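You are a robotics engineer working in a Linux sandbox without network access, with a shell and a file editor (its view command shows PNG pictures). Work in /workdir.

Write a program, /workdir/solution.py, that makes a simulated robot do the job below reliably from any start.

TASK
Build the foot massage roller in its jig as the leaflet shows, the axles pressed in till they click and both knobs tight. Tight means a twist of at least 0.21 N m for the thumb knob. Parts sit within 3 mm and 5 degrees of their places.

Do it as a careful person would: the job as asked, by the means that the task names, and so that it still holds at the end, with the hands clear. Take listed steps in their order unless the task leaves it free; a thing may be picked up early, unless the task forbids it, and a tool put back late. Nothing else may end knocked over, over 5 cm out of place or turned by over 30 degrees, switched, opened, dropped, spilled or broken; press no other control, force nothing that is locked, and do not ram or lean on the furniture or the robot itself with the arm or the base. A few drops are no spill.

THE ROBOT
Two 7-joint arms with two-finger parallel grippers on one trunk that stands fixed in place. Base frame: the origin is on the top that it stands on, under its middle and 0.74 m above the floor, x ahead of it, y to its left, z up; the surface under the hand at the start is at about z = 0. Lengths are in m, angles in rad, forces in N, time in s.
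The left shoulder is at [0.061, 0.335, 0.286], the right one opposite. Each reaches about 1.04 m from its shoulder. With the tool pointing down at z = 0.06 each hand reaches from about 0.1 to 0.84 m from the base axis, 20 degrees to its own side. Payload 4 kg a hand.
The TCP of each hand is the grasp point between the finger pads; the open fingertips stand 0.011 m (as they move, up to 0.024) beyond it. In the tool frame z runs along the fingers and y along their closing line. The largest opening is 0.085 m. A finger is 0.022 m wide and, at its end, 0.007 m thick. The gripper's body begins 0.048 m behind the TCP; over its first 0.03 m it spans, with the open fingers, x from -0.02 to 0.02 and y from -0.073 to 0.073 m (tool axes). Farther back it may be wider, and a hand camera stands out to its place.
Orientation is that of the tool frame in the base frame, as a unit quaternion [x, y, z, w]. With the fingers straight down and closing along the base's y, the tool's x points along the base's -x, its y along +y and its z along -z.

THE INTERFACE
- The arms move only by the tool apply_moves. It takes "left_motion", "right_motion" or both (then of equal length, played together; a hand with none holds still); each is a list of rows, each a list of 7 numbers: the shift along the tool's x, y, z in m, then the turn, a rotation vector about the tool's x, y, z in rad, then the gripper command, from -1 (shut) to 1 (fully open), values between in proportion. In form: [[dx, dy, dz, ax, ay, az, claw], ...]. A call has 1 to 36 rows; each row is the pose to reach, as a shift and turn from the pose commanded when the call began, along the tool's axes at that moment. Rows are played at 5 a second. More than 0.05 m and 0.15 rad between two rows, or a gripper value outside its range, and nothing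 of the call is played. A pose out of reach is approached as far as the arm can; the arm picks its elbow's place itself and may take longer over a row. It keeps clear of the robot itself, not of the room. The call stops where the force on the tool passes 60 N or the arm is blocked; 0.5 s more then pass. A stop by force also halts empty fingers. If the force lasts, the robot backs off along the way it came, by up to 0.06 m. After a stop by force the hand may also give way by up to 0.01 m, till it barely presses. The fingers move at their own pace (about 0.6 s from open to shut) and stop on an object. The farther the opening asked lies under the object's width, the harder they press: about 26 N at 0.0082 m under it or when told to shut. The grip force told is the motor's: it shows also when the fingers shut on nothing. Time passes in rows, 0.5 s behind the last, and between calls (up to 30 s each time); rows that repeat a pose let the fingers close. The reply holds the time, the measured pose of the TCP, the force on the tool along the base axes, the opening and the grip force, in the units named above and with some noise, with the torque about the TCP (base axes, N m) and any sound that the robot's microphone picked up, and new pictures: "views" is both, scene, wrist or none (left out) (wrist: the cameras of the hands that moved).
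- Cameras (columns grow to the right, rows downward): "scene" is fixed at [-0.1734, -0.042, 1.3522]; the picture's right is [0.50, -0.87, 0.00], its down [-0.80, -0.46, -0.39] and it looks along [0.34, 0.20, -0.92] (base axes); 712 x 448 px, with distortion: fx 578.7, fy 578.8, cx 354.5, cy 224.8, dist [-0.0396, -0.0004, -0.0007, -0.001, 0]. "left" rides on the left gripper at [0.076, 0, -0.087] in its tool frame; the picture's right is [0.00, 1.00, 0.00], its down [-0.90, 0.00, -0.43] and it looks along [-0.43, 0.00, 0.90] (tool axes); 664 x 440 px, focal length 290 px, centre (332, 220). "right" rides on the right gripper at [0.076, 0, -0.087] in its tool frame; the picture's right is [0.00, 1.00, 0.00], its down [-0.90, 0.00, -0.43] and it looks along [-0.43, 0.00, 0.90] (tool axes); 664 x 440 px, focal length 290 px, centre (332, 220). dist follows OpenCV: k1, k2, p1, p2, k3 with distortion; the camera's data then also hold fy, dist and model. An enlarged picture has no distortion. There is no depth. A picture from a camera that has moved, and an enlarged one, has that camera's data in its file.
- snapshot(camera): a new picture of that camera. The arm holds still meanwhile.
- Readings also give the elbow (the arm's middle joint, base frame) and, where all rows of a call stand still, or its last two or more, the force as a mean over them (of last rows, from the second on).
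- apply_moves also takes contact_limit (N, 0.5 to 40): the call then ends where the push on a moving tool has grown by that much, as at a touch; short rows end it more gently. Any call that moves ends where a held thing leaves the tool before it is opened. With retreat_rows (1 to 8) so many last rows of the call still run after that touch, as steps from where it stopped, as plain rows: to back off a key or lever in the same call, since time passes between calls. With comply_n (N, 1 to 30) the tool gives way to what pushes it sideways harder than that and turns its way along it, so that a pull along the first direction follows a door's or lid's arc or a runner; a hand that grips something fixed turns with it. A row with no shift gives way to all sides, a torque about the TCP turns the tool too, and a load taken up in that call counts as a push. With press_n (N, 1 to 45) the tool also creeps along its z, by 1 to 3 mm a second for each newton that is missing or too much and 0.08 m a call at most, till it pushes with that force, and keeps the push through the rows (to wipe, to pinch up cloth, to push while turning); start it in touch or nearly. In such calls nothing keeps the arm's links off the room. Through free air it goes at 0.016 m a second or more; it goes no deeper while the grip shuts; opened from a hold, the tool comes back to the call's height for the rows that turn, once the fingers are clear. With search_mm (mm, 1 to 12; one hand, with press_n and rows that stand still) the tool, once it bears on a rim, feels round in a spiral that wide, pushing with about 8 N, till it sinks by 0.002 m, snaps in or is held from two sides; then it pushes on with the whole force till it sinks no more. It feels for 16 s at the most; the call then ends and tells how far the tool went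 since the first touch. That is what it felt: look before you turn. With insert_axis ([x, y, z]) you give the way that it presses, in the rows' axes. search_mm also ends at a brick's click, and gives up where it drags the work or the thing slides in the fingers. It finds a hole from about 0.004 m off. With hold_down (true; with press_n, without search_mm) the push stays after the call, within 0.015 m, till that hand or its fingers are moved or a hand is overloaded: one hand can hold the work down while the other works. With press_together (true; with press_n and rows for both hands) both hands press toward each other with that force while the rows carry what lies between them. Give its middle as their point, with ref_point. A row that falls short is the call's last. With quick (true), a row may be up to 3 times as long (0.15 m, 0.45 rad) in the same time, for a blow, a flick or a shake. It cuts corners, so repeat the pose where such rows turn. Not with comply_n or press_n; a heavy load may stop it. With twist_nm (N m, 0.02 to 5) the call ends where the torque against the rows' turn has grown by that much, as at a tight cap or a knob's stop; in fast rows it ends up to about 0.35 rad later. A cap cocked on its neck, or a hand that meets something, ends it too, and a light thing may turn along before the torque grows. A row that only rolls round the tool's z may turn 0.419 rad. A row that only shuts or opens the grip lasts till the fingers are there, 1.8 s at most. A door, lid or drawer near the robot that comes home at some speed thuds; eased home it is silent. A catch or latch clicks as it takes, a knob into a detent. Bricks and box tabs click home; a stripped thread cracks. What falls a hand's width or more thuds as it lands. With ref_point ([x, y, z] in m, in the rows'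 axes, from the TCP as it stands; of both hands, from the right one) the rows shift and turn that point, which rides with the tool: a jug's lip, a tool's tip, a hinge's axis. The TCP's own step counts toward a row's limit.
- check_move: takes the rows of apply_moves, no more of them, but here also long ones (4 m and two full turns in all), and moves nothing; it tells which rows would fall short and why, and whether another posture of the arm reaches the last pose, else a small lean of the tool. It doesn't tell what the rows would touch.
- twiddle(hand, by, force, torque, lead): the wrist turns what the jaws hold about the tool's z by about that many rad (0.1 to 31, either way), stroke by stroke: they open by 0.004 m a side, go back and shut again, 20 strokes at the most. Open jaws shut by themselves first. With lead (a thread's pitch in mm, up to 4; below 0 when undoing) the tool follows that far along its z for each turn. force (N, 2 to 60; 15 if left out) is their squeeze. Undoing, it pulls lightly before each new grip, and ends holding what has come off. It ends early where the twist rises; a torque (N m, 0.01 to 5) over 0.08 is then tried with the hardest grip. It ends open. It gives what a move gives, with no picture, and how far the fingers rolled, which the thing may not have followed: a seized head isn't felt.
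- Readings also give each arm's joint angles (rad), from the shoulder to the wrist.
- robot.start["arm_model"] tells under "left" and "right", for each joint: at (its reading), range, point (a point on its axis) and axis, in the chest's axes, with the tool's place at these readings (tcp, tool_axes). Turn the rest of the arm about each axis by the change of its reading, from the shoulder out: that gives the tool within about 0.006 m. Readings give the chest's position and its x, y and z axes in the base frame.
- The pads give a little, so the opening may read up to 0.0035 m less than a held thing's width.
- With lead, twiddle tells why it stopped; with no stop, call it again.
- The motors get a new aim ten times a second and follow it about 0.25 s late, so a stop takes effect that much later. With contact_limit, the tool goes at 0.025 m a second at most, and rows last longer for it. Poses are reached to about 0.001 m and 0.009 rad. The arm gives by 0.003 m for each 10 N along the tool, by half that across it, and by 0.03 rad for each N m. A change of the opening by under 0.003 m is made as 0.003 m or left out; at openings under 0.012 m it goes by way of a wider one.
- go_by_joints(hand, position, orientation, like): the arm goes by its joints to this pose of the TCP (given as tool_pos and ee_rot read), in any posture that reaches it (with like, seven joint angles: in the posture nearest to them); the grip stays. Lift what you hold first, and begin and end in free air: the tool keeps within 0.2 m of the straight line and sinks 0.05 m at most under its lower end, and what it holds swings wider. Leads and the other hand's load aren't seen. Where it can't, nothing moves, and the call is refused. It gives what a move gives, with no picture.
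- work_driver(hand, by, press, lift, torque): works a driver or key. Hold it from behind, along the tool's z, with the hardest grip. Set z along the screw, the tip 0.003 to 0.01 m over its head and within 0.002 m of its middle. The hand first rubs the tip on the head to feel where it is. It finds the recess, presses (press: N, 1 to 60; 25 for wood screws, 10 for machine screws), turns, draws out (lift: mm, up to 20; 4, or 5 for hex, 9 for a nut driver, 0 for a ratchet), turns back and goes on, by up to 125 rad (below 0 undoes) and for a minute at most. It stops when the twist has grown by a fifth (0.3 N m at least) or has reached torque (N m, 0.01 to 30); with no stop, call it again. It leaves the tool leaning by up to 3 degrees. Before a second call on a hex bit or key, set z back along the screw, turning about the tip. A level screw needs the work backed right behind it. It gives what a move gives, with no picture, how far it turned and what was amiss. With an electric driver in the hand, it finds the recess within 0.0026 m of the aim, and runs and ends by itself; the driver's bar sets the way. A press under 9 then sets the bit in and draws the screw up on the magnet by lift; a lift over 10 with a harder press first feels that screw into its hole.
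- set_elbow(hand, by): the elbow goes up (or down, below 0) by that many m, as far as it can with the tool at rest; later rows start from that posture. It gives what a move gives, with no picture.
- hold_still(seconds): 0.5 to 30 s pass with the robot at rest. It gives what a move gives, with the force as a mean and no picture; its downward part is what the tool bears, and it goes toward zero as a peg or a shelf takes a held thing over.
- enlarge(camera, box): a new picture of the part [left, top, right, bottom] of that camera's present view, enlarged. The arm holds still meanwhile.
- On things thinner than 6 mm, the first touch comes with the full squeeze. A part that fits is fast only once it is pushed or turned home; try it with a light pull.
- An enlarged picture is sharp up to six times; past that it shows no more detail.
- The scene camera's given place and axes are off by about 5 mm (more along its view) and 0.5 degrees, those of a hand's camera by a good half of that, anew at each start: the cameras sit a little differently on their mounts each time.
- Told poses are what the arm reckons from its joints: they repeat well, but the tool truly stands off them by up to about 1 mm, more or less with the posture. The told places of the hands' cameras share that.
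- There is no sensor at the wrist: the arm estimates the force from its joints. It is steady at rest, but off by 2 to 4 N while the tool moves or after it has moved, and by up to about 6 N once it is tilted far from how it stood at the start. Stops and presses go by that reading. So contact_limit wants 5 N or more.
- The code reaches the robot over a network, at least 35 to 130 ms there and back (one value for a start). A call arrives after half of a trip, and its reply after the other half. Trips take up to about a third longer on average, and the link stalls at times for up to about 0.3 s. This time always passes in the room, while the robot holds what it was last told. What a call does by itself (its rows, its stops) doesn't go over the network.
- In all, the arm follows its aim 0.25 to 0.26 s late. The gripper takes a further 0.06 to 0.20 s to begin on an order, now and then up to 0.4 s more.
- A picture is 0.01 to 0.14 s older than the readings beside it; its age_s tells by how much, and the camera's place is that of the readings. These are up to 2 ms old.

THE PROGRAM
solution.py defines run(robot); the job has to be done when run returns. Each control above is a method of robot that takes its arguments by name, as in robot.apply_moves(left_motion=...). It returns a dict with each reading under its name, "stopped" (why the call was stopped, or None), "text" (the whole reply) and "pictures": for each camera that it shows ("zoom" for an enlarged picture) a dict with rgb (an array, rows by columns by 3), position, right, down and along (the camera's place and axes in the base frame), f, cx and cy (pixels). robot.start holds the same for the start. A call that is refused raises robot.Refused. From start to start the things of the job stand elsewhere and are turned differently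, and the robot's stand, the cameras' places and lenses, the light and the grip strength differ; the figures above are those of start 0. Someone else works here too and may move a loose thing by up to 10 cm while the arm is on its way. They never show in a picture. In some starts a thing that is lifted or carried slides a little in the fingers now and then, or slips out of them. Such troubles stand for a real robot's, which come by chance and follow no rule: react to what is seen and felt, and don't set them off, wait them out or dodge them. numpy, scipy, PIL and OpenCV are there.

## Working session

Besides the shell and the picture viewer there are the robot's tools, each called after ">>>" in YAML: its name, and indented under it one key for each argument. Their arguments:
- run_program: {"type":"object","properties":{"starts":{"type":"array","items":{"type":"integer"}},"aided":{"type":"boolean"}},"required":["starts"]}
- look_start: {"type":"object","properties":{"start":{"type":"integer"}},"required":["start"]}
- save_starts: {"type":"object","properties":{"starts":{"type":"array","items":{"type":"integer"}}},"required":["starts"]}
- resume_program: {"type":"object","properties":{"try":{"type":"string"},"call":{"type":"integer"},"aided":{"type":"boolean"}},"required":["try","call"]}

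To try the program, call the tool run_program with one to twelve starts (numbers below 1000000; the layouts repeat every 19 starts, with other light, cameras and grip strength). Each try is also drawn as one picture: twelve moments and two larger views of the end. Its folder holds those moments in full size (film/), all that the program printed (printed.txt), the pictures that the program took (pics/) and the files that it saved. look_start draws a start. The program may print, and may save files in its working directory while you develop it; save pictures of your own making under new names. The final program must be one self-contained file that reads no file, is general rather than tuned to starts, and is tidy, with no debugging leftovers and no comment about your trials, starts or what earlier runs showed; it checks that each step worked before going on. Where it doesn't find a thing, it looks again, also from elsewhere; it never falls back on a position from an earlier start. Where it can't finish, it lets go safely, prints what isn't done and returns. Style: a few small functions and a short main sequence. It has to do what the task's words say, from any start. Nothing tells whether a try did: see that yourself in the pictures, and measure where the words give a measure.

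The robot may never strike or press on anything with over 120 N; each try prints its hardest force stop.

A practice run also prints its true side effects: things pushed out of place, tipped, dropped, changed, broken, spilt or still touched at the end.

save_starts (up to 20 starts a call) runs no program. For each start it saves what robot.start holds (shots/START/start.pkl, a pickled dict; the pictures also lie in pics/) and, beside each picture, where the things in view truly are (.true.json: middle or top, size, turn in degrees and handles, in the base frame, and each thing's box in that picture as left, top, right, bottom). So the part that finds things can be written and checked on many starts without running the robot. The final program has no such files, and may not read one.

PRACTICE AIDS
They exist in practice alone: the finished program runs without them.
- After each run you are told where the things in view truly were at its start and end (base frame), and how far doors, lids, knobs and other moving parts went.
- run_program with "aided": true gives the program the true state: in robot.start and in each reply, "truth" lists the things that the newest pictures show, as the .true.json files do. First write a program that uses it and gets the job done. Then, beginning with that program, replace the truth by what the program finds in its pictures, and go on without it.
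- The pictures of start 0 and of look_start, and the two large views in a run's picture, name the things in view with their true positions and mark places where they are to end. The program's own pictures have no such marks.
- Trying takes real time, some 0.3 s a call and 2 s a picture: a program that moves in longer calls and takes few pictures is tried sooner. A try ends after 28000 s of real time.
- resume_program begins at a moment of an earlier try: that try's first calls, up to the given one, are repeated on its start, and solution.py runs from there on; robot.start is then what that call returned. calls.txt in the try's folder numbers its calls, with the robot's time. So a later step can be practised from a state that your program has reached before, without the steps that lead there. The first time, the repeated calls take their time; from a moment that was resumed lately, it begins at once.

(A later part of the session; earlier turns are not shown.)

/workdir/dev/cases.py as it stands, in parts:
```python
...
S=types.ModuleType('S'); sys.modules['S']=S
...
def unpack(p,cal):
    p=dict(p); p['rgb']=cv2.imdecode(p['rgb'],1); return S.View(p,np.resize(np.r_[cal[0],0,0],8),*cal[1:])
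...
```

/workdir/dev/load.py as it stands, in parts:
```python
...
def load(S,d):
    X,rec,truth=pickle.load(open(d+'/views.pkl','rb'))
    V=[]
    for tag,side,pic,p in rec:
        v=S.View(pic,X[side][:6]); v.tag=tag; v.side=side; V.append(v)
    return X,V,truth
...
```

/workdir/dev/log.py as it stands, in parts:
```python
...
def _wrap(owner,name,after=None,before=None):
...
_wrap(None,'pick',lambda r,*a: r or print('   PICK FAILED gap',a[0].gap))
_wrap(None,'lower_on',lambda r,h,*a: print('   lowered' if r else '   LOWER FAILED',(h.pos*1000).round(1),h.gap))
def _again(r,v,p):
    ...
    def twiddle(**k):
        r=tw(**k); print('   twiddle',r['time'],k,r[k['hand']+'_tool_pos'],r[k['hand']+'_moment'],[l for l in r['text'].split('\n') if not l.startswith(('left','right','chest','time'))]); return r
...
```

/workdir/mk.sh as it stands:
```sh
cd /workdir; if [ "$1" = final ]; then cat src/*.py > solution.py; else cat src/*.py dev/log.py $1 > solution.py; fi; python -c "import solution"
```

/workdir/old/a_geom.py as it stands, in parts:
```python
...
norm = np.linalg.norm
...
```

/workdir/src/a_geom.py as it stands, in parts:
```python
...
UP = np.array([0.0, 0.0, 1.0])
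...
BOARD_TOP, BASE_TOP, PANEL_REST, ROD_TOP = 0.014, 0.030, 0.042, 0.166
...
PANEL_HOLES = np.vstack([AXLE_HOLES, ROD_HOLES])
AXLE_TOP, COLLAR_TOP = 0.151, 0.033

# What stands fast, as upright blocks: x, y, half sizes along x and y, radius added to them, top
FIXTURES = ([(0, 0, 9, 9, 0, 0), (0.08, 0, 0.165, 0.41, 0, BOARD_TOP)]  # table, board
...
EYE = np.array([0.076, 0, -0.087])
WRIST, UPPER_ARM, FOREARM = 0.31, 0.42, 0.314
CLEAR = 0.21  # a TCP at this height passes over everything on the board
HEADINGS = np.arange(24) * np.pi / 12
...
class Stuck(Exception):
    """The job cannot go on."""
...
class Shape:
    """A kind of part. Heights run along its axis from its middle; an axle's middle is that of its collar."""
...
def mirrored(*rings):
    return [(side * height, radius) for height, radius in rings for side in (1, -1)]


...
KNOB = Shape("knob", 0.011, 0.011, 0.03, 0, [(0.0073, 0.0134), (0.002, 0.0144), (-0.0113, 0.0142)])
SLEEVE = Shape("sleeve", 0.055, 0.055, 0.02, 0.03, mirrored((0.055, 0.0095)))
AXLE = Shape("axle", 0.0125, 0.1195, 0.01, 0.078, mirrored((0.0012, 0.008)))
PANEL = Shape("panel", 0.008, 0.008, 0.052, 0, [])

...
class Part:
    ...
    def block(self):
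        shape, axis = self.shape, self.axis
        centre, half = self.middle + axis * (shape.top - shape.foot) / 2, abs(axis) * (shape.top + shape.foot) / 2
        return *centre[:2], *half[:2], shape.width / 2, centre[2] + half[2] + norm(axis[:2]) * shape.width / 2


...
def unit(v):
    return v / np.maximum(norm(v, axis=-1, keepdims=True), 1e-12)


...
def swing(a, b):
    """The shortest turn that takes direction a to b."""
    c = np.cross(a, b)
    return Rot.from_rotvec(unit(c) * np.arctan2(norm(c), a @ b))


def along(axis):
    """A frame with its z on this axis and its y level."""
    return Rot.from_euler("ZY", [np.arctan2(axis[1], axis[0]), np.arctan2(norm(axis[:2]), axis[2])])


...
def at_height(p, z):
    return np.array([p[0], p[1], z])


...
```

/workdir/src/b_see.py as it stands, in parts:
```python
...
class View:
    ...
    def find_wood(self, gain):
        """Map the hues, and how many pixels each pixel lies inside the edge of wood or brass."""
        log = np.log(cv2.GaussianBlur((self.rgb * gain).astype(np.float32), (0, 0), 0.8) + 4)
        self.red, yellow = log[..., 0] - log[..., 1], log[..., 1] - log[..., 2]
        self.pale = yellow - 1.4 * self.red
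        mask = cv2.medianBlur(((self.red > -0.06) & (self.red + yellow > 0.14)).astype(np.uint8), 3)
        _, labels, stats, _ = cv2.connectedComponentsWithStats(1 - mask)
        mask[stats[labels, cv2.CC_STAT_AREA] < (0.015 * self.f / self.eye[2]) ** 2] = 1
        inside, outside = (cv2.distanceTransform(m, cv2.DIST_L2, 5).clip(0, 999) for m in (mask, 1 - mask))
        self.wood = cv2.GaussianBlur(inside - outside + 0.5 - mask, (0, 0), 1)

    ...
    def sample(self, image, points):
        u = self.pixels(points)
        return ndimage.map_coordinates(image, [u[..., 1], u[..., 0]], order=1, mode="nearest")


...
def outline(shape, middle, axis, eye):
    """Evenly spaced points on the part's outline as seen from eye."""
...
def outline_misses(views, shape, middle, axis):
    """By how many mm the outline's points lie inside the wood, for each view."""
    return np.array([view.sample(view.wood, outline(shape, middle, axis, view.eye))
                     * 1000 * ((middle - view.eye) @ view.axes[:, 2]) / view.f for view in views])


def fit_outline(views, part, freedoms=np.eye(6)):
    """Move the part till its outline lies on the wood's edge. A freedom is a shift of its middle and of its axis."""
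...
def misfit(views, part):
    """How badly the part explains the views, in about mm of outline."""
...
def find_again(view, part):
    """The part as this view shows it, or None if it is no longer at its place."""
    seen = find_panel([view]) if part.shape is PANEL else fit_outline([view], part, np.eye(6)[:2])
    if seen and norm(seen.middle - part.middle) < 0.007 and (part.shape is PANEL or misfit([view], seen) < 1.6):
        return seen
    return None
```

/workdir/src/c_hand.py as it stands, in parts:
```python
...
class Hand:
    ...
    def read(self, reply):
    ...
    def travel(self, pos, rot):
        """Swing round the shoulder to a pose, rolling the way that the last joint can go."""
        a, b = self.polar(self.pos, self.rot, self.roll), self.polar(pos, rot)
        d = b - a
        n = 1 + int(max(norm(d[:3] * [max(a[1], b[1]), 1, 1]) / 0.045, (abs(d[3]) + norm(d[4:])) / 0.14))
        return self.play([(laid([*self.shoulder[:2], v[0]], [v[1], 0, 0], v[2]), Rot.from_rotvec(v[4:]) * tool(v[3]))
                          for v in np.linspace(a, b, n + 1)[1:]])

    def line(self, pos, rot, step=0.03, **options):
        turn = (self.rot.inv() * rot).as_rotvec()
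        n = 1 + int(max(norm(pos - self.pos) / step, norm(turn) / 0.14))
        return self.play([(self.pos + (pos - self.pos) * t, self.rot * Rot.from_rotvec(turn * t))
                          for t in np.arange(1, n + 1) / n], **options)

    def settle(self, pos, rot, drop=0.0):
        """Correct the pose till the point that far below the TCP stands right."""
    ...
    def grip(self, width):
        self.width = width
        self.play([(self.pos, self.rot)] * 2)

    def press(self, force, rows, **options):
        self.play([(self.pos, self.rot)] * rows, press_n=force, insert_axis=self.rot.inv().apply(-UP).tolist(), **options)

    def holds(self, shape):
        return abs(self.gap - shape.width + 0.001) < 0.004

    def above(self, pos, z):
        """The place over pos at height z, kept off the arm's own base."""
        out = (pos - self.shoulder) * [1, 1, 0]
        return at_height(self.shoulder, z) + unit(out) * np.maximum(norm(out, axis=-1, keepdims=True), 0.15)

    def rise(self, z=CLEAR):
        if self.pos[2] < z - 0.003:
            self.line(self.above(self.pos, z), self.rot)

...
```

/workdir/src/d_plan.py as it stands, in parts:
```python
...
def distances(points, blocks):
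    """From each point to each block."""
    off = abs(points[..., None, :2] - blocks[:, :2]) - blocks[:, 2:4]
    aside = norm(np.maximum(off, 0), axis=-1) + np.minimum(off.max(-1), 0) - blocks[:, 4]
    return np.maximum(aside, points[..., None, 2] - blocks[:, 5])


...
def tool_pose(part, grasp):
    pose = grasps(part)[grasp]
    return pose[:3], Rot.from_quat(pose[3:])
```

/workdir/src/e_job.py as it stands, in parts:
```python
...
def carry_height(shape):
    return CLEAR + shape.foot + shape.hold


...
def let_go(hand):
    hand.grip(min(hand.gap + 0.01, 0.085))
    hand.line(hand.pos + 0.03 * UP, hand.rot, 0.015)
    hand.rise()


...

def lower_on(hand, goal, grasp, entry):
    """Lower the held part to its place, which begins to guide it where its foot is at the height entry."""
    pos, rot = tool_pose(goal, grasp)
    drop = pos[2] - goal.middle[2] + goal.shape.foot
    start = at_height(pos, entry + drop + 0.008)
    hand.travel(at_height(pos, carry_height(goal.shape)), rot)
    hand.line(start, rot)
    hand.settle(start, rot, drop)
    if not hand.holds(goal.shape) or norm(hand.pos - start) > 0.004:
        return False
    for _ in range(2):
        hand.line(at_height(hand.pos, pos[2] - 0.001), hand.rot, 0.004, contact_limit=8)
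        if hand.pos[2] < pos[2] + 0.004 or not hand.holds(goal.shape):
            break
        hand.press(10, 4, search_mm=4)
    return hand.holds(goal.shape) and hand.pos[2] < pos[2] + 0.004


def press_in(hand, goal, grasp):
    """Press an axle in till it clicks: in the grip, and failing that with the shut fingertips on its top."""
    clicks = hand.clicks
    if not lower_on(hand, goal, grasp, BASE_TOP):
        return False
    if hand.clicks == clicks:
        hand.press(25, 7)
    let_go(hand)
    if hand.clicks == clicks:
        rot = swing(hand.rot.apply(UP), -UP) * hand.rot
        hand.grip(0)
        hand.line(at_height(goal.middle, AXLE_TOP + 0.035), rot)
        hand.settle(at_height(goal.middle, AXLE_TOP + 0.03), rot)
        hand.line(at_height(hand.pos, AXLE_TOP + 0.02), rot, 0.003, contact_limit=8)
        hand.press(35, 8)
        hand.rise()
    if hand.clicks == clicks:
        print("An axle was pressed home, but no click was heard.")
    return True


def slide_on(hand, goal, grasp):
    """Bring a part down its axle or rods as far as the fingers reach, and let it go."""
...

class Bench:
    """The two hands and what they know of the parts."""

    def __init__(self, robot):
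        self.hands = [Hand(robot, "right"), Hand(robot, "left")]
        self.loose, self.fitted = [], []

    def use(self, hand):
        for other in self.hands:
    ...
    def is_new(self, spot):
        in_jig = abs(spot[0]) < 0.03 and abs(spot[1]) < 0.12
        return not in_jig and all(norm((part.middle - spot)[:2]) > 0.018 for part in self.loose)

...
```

View /workdir/dev/m.png

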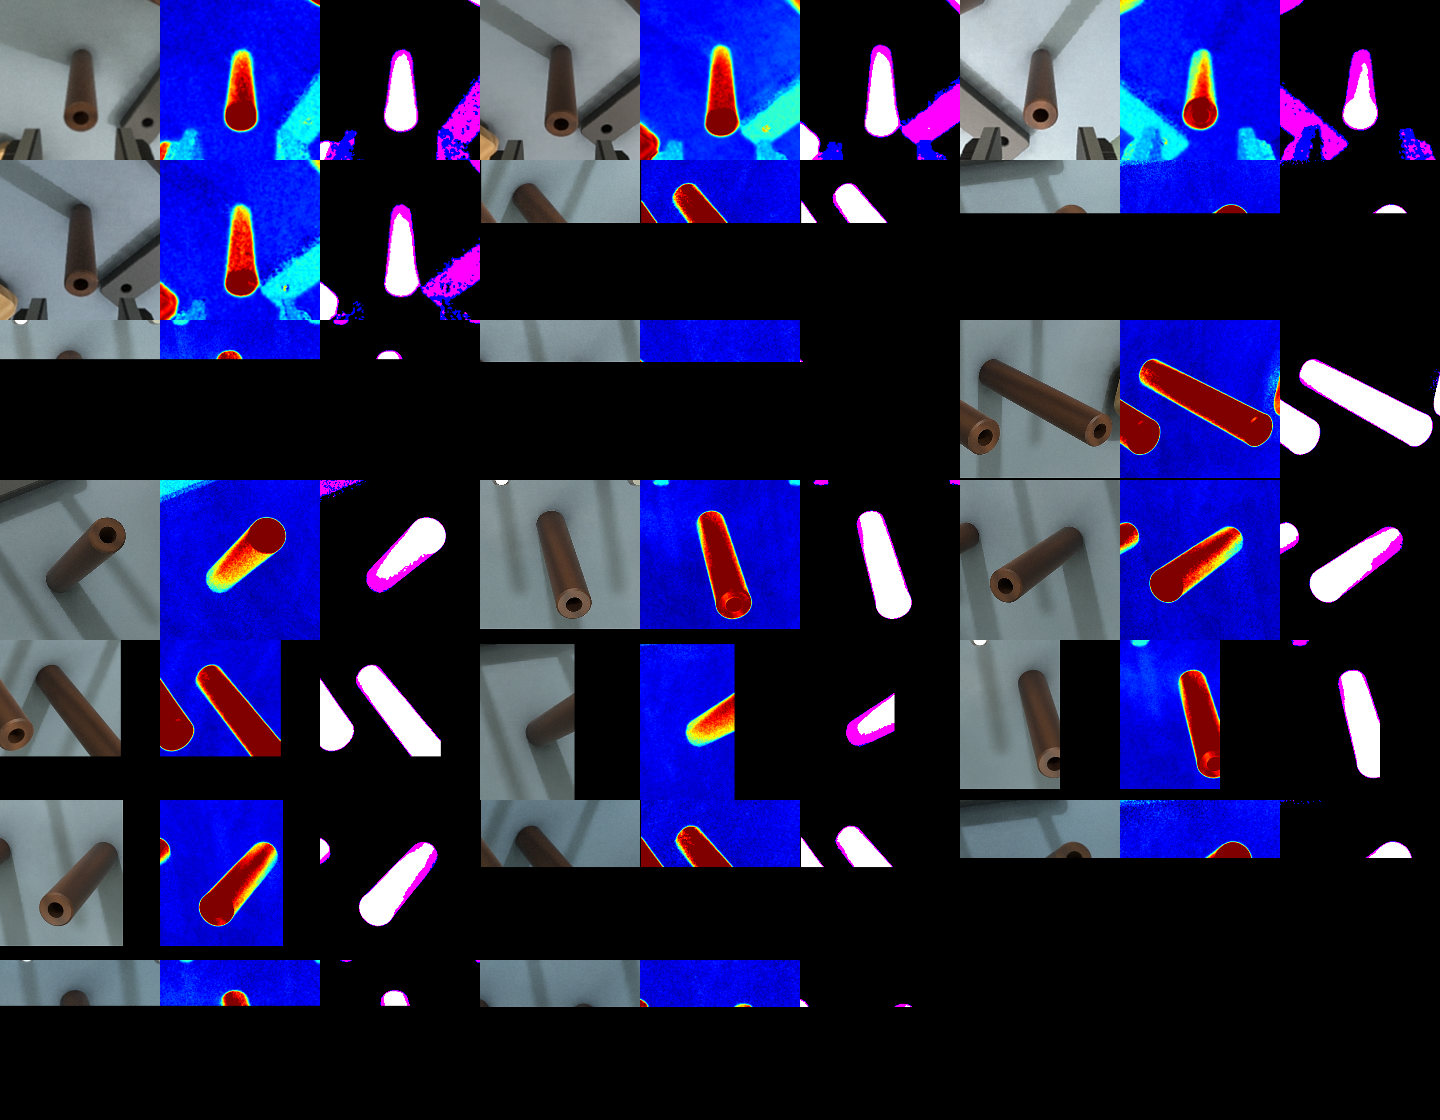

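```bash
cd /workdir && python - <<'E'
import re
def sub(f,a,b):
    s=open(f).read(); assert s.count(a)==1,(f,a,s.count(a)); open(f,'w').write(s.replace(a,b))
sub('src/b_see.py','''        """Map the hues, and how many pixels each pixel lies inside the edge of wood or brass."""
''','''        """Map the hues and the wood or brass. Seen at a slant, glossy wood looks grey, and needs a wider map."""
''')
sub('src/b_see.py','''        mask = cv2.medianBlur(((self.red > -0.06) & (self.red + yellow > 0.14)).astype(np.uint8), 3)
''','''        self.wood = self.depth_in((self.red > -0.06) & (self.red + yellow > 0.14))
        self.wood_or_grey = self.depth_in(self.red > -0.05)

    def depth_in(self, mask):
        """By how many pixels each pixel lies inside the mask's edge, with small holes filled."""
        mask = cv2.medianBlur(mask.astype(np.uint8), 3)
''')
sub('src/b_see.py','''        self.wood = cv2.GaussianBlur(inside''','''        return cv2.GaussianBlur(inside''')
sub('src/b_see.py','''view.sample(view.wood, outline(shape''','''view.sample(view.wood_or_grey if shape is SLEEVE else view.wood, outline(shape''')
sub('src/a_geom.py','mirrored((0.055, 0.0095))','mirrored((0.055, 0.01))')
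sub('src/a_geom.py','''        shape, axis = self.shape, self.axis
''','''        shape, axis = self.shape, self.axis
        if shape is PANEL:
            return *self.middle[:2], *abs(self.frame.apply([0, 0.092, 0]))[:2], shape.width / 2, self.middle[2] + shape.top
''')
sub('src/a_geom.py','PANEL = Shape("panel", 0.008, 0.008, 0.052, 0, [])','PANEL = Shape("panel", 0.008, 0.008, 0.052, -0.005, [])')
s=open('src/e_job.py').read()
a=s.index('def lower_on'); b=s.index('class Bench')
s=s[:a]+'''def lower_on(hand, goal, grasp, entry):
    """Lower the held part to its place, which begins at the height entry; returns by how much the hand stops short."""
    pos, rot = tool_pose(goal, grasp)
    drop = pos[2] - goal.middle[2] + goal.shape.foot
    start = at_height(pos, entry + drop + 0.018)
    hand.travel(at_height(pos, carry_height(goal.shape)), rot)
    hand.line(start, rot)
    hand.settle(start, rot, drop)
    if not hand.holds(goal.shape) or norm(hand.pos - start) > 0.004:
        return np.inf
    hand.sink(pos[2] - 0.001)
    for _ in range(2):
        if hand.holds(goal.shape) and hand.pos[2] > pos[2] + SLIDE:
            hand.press(10, 4, search_mm=4)
            hand.sink(pos[2] - 0.001)
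    return hand.pos[2] - pos[2] if hand.holds(goal.shape) else np.inf


def press_on_top(hand, part, force):
    """Press a part home with the shut fingertips; returns by how much its top then stands too high."""
    rot = swing(hand.rot.apply(UP), -UP) * hand.rot
    touch = part.middle + (part.shape.top + FINGERTIP) * UP
    hand.grip(0)
    hand.line(touch + 0.022 * UP, rot)
    hand.settle(touch + 0.022 * UP, rot)
    hand.sink(touch[2] - 0.003)
    hand.press(force, 8)
    proud = hand.pos[2] - touch[2]
    hand.rise()
    return proud


def press_in(hand, goal, grasp):
    """Press an axle in till it clicks: in the grip, and failing that from above."""
    clicks = hand.clicks
    short = lower_on(hand, goal, grasp, BASE_TOP)
    if hand.clicks == clicks and short < 2 * SLIDE:
        hand.press(25, 7)
    if hand.clicks == clicks and short > SLIDE:
        return False
    let_go(hand)
    if hand.clicks == clicks and abs(press_on_top(hand, goal, 35)) > 0.003 and hand.clicks == clicks:
        raise Stuck("it does not click in")
    return True


def slide_on(hand, goal, grasp):
    """Bring a roller or sleeve down its axle or rod as far as the fingers reach, and let it go."""
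    if lower_on(hand, goal, grasp, ROD_TOP if goal.shape is SLEEVE else AXLE_TOP) > 2 * SLIDE:
        return False
    let_go(hand)
    return True


def lay_on(hand, goal, grasp):
    """Bring the panel over the rods and axles, and feel that it lies on the sleeves."""
    if lower_on(hand, goal, grasp, ROD_TOP) > 2 * SLIDE:
        return False
    let_go(hand)
    if abs(press_on_top(hand, goal, 12)) > 0.003:
        raise Stuck("it does not sit on the sleeves")
    return True


def screw_on(hand, goal, grasp):
    """Turn a knob down its rod till it is tight on the panel."""
    if lower_on(hand, goal, grasp, ROD_TOP) > 2 * SLIDE:
        return False
    top = hand.pos[2]
    for _ in range(5):
        tight = hand.read(hand.robot.twiddle(hand=hand.side, by=31, lead=PITCH, torque=TIGHT))["stopped"]
        if tight:
            break
    if tight and top - hand.pos[2] > 0.004:
        let_go(hand)
        return True
    hand.read(hand.robot.twiddle(hand=hand.side, by=-15, lead=-PITCH, torque=2 * TIGHT))
    hand.grip(0)
    return False


'''+s[b:]
s=s.replace('''        return not in_jig and all(norm((part.middle - spot)[:2]) > 0.018 for part in self.loose)''','''        known = np.array([part.block() for part in self.loose]).reshape(-1, 6)
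        return not in_jig and np.all(distances(at_height(spot, 0), known) > 0.006)''')
open('src/e_job.py','w').write(s)
sub('src/c_hand.py','''    def press(self, force''','''    def sink(self, z):
        self.line(at_height(self.pos, z), self.rot, 0.004, contact_limit=8)

    def press(self, force''')
sub('src/a_geom.py','''AXLE_TOP, COLLAR_TOP = 0.151, 0.033
''','''AXLE_TOP, COLLAR_TOP = 0.151, 0.033
PITCH, TIGHT = 1.25, 0.32  # the rods' thread in mm, the knobs' twist in N m
''')
sub('src/a_geom.py','''WRIST, UPPER_ARM, FOREARM = 0.31, 0.42, 0.314
''','''FINGERTIP, WRIST, UPPER_ARM, FOREARM = 0.024, 0.31, 0.42, 0.314
SLIDE = 0.009  # how much lower a part may hang that has slid in the fingers
''')
sub('dev/log.py','''print('   lowered' if r else '   LOWER FAILED',(h.pos*1000).round(1),h.gap))''','''print('   lowered' if r<0.018 else '   LOWER FAILED',round(r*1000,1),(h.pos*1000).round(1),h.gap))
_wrap(None,'press_on_top',lambda r,h,*a: print('   proud',round(r*1000,1)))''')
E
cat > dev/t13.py <<'E'
from cases import *
for d in sorted(glob.glob('/workdir/runs/011_*')):
    R=pickle.load(open(d+'/rec.pkl','rb'))
    for r in [r for r in R if r['kind']=='again' and r['shape']=='sleeve'][:3]:
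        v=unpack(r['wide'],r['cal']); p=S.Part(S.SLEEVE,r['middle'],S.along(r['axis'])); s=S.fit_outline([v],p,np.eye(6)[:2])
        print(d[-2:],(p.middle*1000).round(1),(s.middle*1000).round(1),round(S.misfit([v],s),2))
E
cd dev && python t13.py; cd ..; sh mk.sh; grep -h -A12 "twiddle" runs/00[1-8]_*/printed.txt | head -30 | cut -c1-300
```

```text
35 [ 141.  -219.9   69. ] [ 139.5 -218.8   69. ] 0.57
35 [ 140.4 -300.3   69. ] [ 138.5 -300.6   69. ] 0.54
35 [ 139.9 -221.1   69. ] [ 139.3 -219.6   69. ] 0.49
39 [ 141.7 -219.8   69. ] [ 139.8 -219.    69. ] 0.5
39 [ 141.1 -300.1   69. ] [ 137.6 -301.4   69. ] 0.75
39 [ 140.2 -300.5   69. ] [ 137.4 -301.4   69. ] 0.79
40 [ 139.5 -299.9   69. ] [ 138.4 -301.4   69. ] 0.79
40 [ 139.3 -300.8   69. ] [ 138.5 -301.    69. ] 0.79
40 [ 139.3 -300.8   69. ] [ 138.6 -301.1   69. ] 0.75
43 [ 140.9 -219.9   69. ] [ 138.8 -218.7   69. ] 0.66
43 [ 139.9 -300.2   69. ] [ 136.2 -301.9   69. ] 0.86
43 [ 139.4 -301.1   69. ] [ 137.2 -301.4   69. ] 0.83
```

```bash
cd /workdir && cat > dev/t14.py <<'E'
from cases import *
SH={s.name:s for s in (S.STUDDED,S.RIBBED,S.KNOB,S.SLEEVE,S.AXLE,S.PANEL)}
rows={}
for d in sorted(glob.glob('/workdir/runs/%s_*'%sys.argv[1])):
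    R=pickle.load(open(d+'/rec.pkl','rb')); L=[]
    for a,b in zip(R,R[1:]):
        if a['kind']=='again' and b['kind']=='hand' and b['truth'] and a['shape']!='panel':
            v=unpack(a['wide'],a['cal']); p=S.Part(SH[a['shape']],a['middle'],S.along(a['axis'])); s=S.fit_outline([v],p,np.eye(6)[:2])
            x=S.unit(S.Rot.from_quat(b['quat']).apply([1,0,0])*[1,1,0]); c=b['truth']['c']
            e=[(p.middle-c)@x*1000,(s.middle-c)@x*1000]; rows.setdefault(a['shape'],[]).append(e); L.append(e)
    print(d[-2:],np.array(L).T.round(1))
for k,E in rows.items():
    E=np.array(E); E=np.c_[E,E.mean(1)]; print(k,len(E),E.mean(0).round(2),E.std(0).round(2),abs(E).max(0).round(1))
E
cd dev && python t14.py 011
```

```text
35 [[ 1.   0.3  0.1 -1.3  2.7  2.2  1.1  2.1  1.4  1.   2.   0.3 -0. ]
 [ 1.9  1.1  1.3 -0.1  2.7  1.7  0.9  2.5  1.2  1.5  1.6 -0.7 -1.4]]
39 [[-0.8 -0.6 -0.9  0.4  0.4  0.   0.5  1.2  0.5  1.8  0.2  0.8 -0.2]
 [-1.  -0.9 -1.4 -0.2  0.6  0.4  0.3  1.5  0.2  1.1  0.4  0.4 -0.5]]
40 [[-0.8 -1.2 -1.6 -1.3 -0.4 -0.3 -0.4 -2.1 -1.1  0.8 -3.2 -0.2 -0.3 -0.4 -0.1]
 [ 0.1  0.1 -0.7 -1.2 -0.1  0.3 -1.2 -2.1 -0.8 -0.9 -2.9 -0.1 -0.2 -0.2 -0.5]]
43 [[ 0.7  0.9  0.3 -0.5 -0.6 -0.5 -0.7 -1.3 -0.   0.5 -0.5  0.3 -0.8]
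 [ 1.3  1.   1.1 -0.1 -0.2 -0.1 -0.7 -0.4  0.   0.3 -0.1 -0.2 -0.8]]
axle 12 [-0.22  0.32  0.05] [0.83 1.06 0.91] [1.6 1.9 1.5]
studded roller 26 [ 0.03 -0.08 -0.03] [1.15 1.01 1.04] [3.2 2.9 3. ]
ribbed roller 16 [0.21 0.25 0.23] [1.15 1.16 1.13] [2.7 2.7 2.7]
```

```bash
cd /workdir && cat > dev/t13.py <<'E'
from cases import *
C=[]
for d in sorted(glob.glob('/workdir/runs/011_*')):
    R=pickle.load(open(d+'/rec.pkl','rb'))
    for r in [r for r in R if r['kind']=='again' and r['shape']=='sleeve'][:2]: C.append((r,unpack(r['wide'],r['cal'])))
for th in (-0.05,-0.02,0.0):
  for rad,lo in ((0.01,0.055),(0.0105,0.055),(0.0105,0.045)):
    S.SLEEVE.rings=[(0.055,rad),(-lo,rad)]; out=[]
    for r,v in C:
        v.wood_or_grey=v.depth_in(v.red>th); p=S.Part(S.SLEEVE,r['middle'],S.along(r['axis'])); s=S.fit_outline([v],p,np.eye(6)[:2])
        t=np.array([0.14,-0.22 if p.middle[1]>-0.26 else -0.3,0.069]); out.append([(s.middle-t)@S.unit((v.eye-t)*[1,1,0])*1000,S.misfit([v],s)])
    out=np.array(out); print(th,rad,lo,out[:,0].round(1),out[:,1].round(2))
E
cd dev && python t13.py
```

```text
-0.05 0.01 0.055 [-1.3 -1.5 -0.9 -2.7 -2.1 -1.8 -1.7 -4.2] [0.57 0.54 0.5  0.75 0.79 0.79 0.66 0.86]
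-0.05 0.0105 0.055 [-3.4 -4.  -2.5 -4.8 -4.8 -4.9 -3.5 -5.9] [0.96 0.7  0.84 0.98 1.01 1.   0.99 1.06]
-0.05 0.0105 0.045 [-0.2 -4.4  0.4 -3.7 -1.8 -1.5  0.1 -5.1] [1.05 0.68 0.87 1.04 1.2  1.24 1.04 1.09]
-0.02 0.01 0.055 [-2.9 -1.2 -1.9 -2.8 -5.  -3.9 -3.1 -4.4] [0.83 0.86 0.76 1.13 1.06 1.11 0.92 1.39]
-0.02 0.0105 0.055 [-5.9 -3.7 -3.9 -5.1 -7.9 -8.4 -5.2 -7.9] [1.05 1.14 1.08 1.36 1.16 1.09 1.16 1.45]
-0.02 0.0105 0.045 [-0.9 -0.7  0.1 -2.6 -6.4 -7.5 -0.5 -6.8] [1.34 1.29 1.17 1.53 1.24 1.13 1.34 1.46]
0.0 0.01 0.055 [-4.9 -2.8 -3.  -3.4 -7.6 -6.  -4.1 -6. ] [0.91 1.05 0.9  1.4  1.4  1.39 0.98 1.58]
0.0 0.0105 0.055 [ -8.1  -6.8  -5.6  -6.2  -9.9 -10.2  -6.7  -8.7] [1.07 1.12 1.13 1.58 1.52 1.4  1.17 1.68]
0.0 0.0105 0.045 [-5.1 -4.2 -0.4 -3.5 -8.8 -9.  -2.  -7.4] [1.3  1.27 1.36 1.75 1.55 1.41 1.44 1.69]
```

```bash
cd /workdir/dev && sed -i 's/(-0.05,-0.02,0.0)/(-0.05,-0.065,-0.08)/; s/((0.01,0.055),(0.0105,0.055),(0.0105,0.045))/((0.01,0.055),(0.0097,0.055),(0.0094,0.055))/' t13.py && python t13.py
```

```text
-0.05 0.01 0.055 [-1.3 -1.5 -0.9 -2.7 -2.1 -1.8 -1.7 -4.2] [0.57 0.54 0.5  0.75 0.79 0.79 0.66 0.86]
-0.05 0.0097 0.055 [-0.8 -0.8 -0.4 -2.1 -1.2 -0.9 -1.  -2.4] [0.35 0.45 0.35 0.59 0.59 0.61 0.48 0.76]
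-0.05 0.0094 0.055 [-0.6 -0.2 -0.2 -1.1 -0.8 -0.7 -0.7 -1.8] [0.21 0.45 0.33 0.52 0.43 0.44 0.37 0.62]
-0.065 0.01 0.055 [-0.8 -0.8 -0.5 -2.1 -1.1 -1.1 -1.  -2.9] [0.44 0.54 0.39 0.56 0.6  0.62 0.51 0.7 ]
-0.065 0.0097 0.055 [-0.6 -0.1 -0.2 -1.8 -0.7 -0.5 -0.6 -2.2] [0.23 0.47 0.27 0.42 0.41 0.44 0.36 0.56]
-0.065 0.0094 0.055 [-0.4  0.8 -0.  -0.9 -0.4 -0.5 -0.4 -1.7] [0.21 0.47 0.34 0.39 0.29 0.32 0.36 0.46]
-0.08 0.01 0.055 [-0.6 -0.2 -0.3 -1.4 -0.8 -0.6 -0.7 -2. ] [0.3  0.51 0.3  0.45 0.46 0.42 0.42 0.55]
-0.08 0.0097 0.055 [-0.4  0.7 -0.1 -1.2 -0.5 -0.2 -0.4 -1.5] [0.16 0.48 0.27 0.38 0.29 0.27 0.31 0.42]
-0.08 0.0094 0.055 [-0.3  1.6  0.1 -0.8 -0.3 -0.2 -0.3 -1.2] [0.3  0.49 0.43 0.41 0.28 0.28 0.36 0.39]
```

```bash
cd /workdir && cat > dev/ed.py <<'E'
def sub(f,a,b):
    f='/workdir/'+f; s=open(f).read(); assert s.count(a)==1,(f,a,s.count(a)); open(f,'w').write(s.replace(a,b))
E
python - <<'E'
import sys; sys.path.insert(0,'dev')
from ed import sub
sub('src/b_see.py','self.red > -0.05','self.red > -0.06')
sub('src/a_geom.py','mirrored((0.055, 0.01))','mirrored((0.055, 0.0095))')
sub('src/b_see.py','''        return seen
    return None''','''        return replace(seen, middle=(seen.middle + part.middle) / 2)
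    return None''')
E
sh mk.sh
```

```text
(no output)
```

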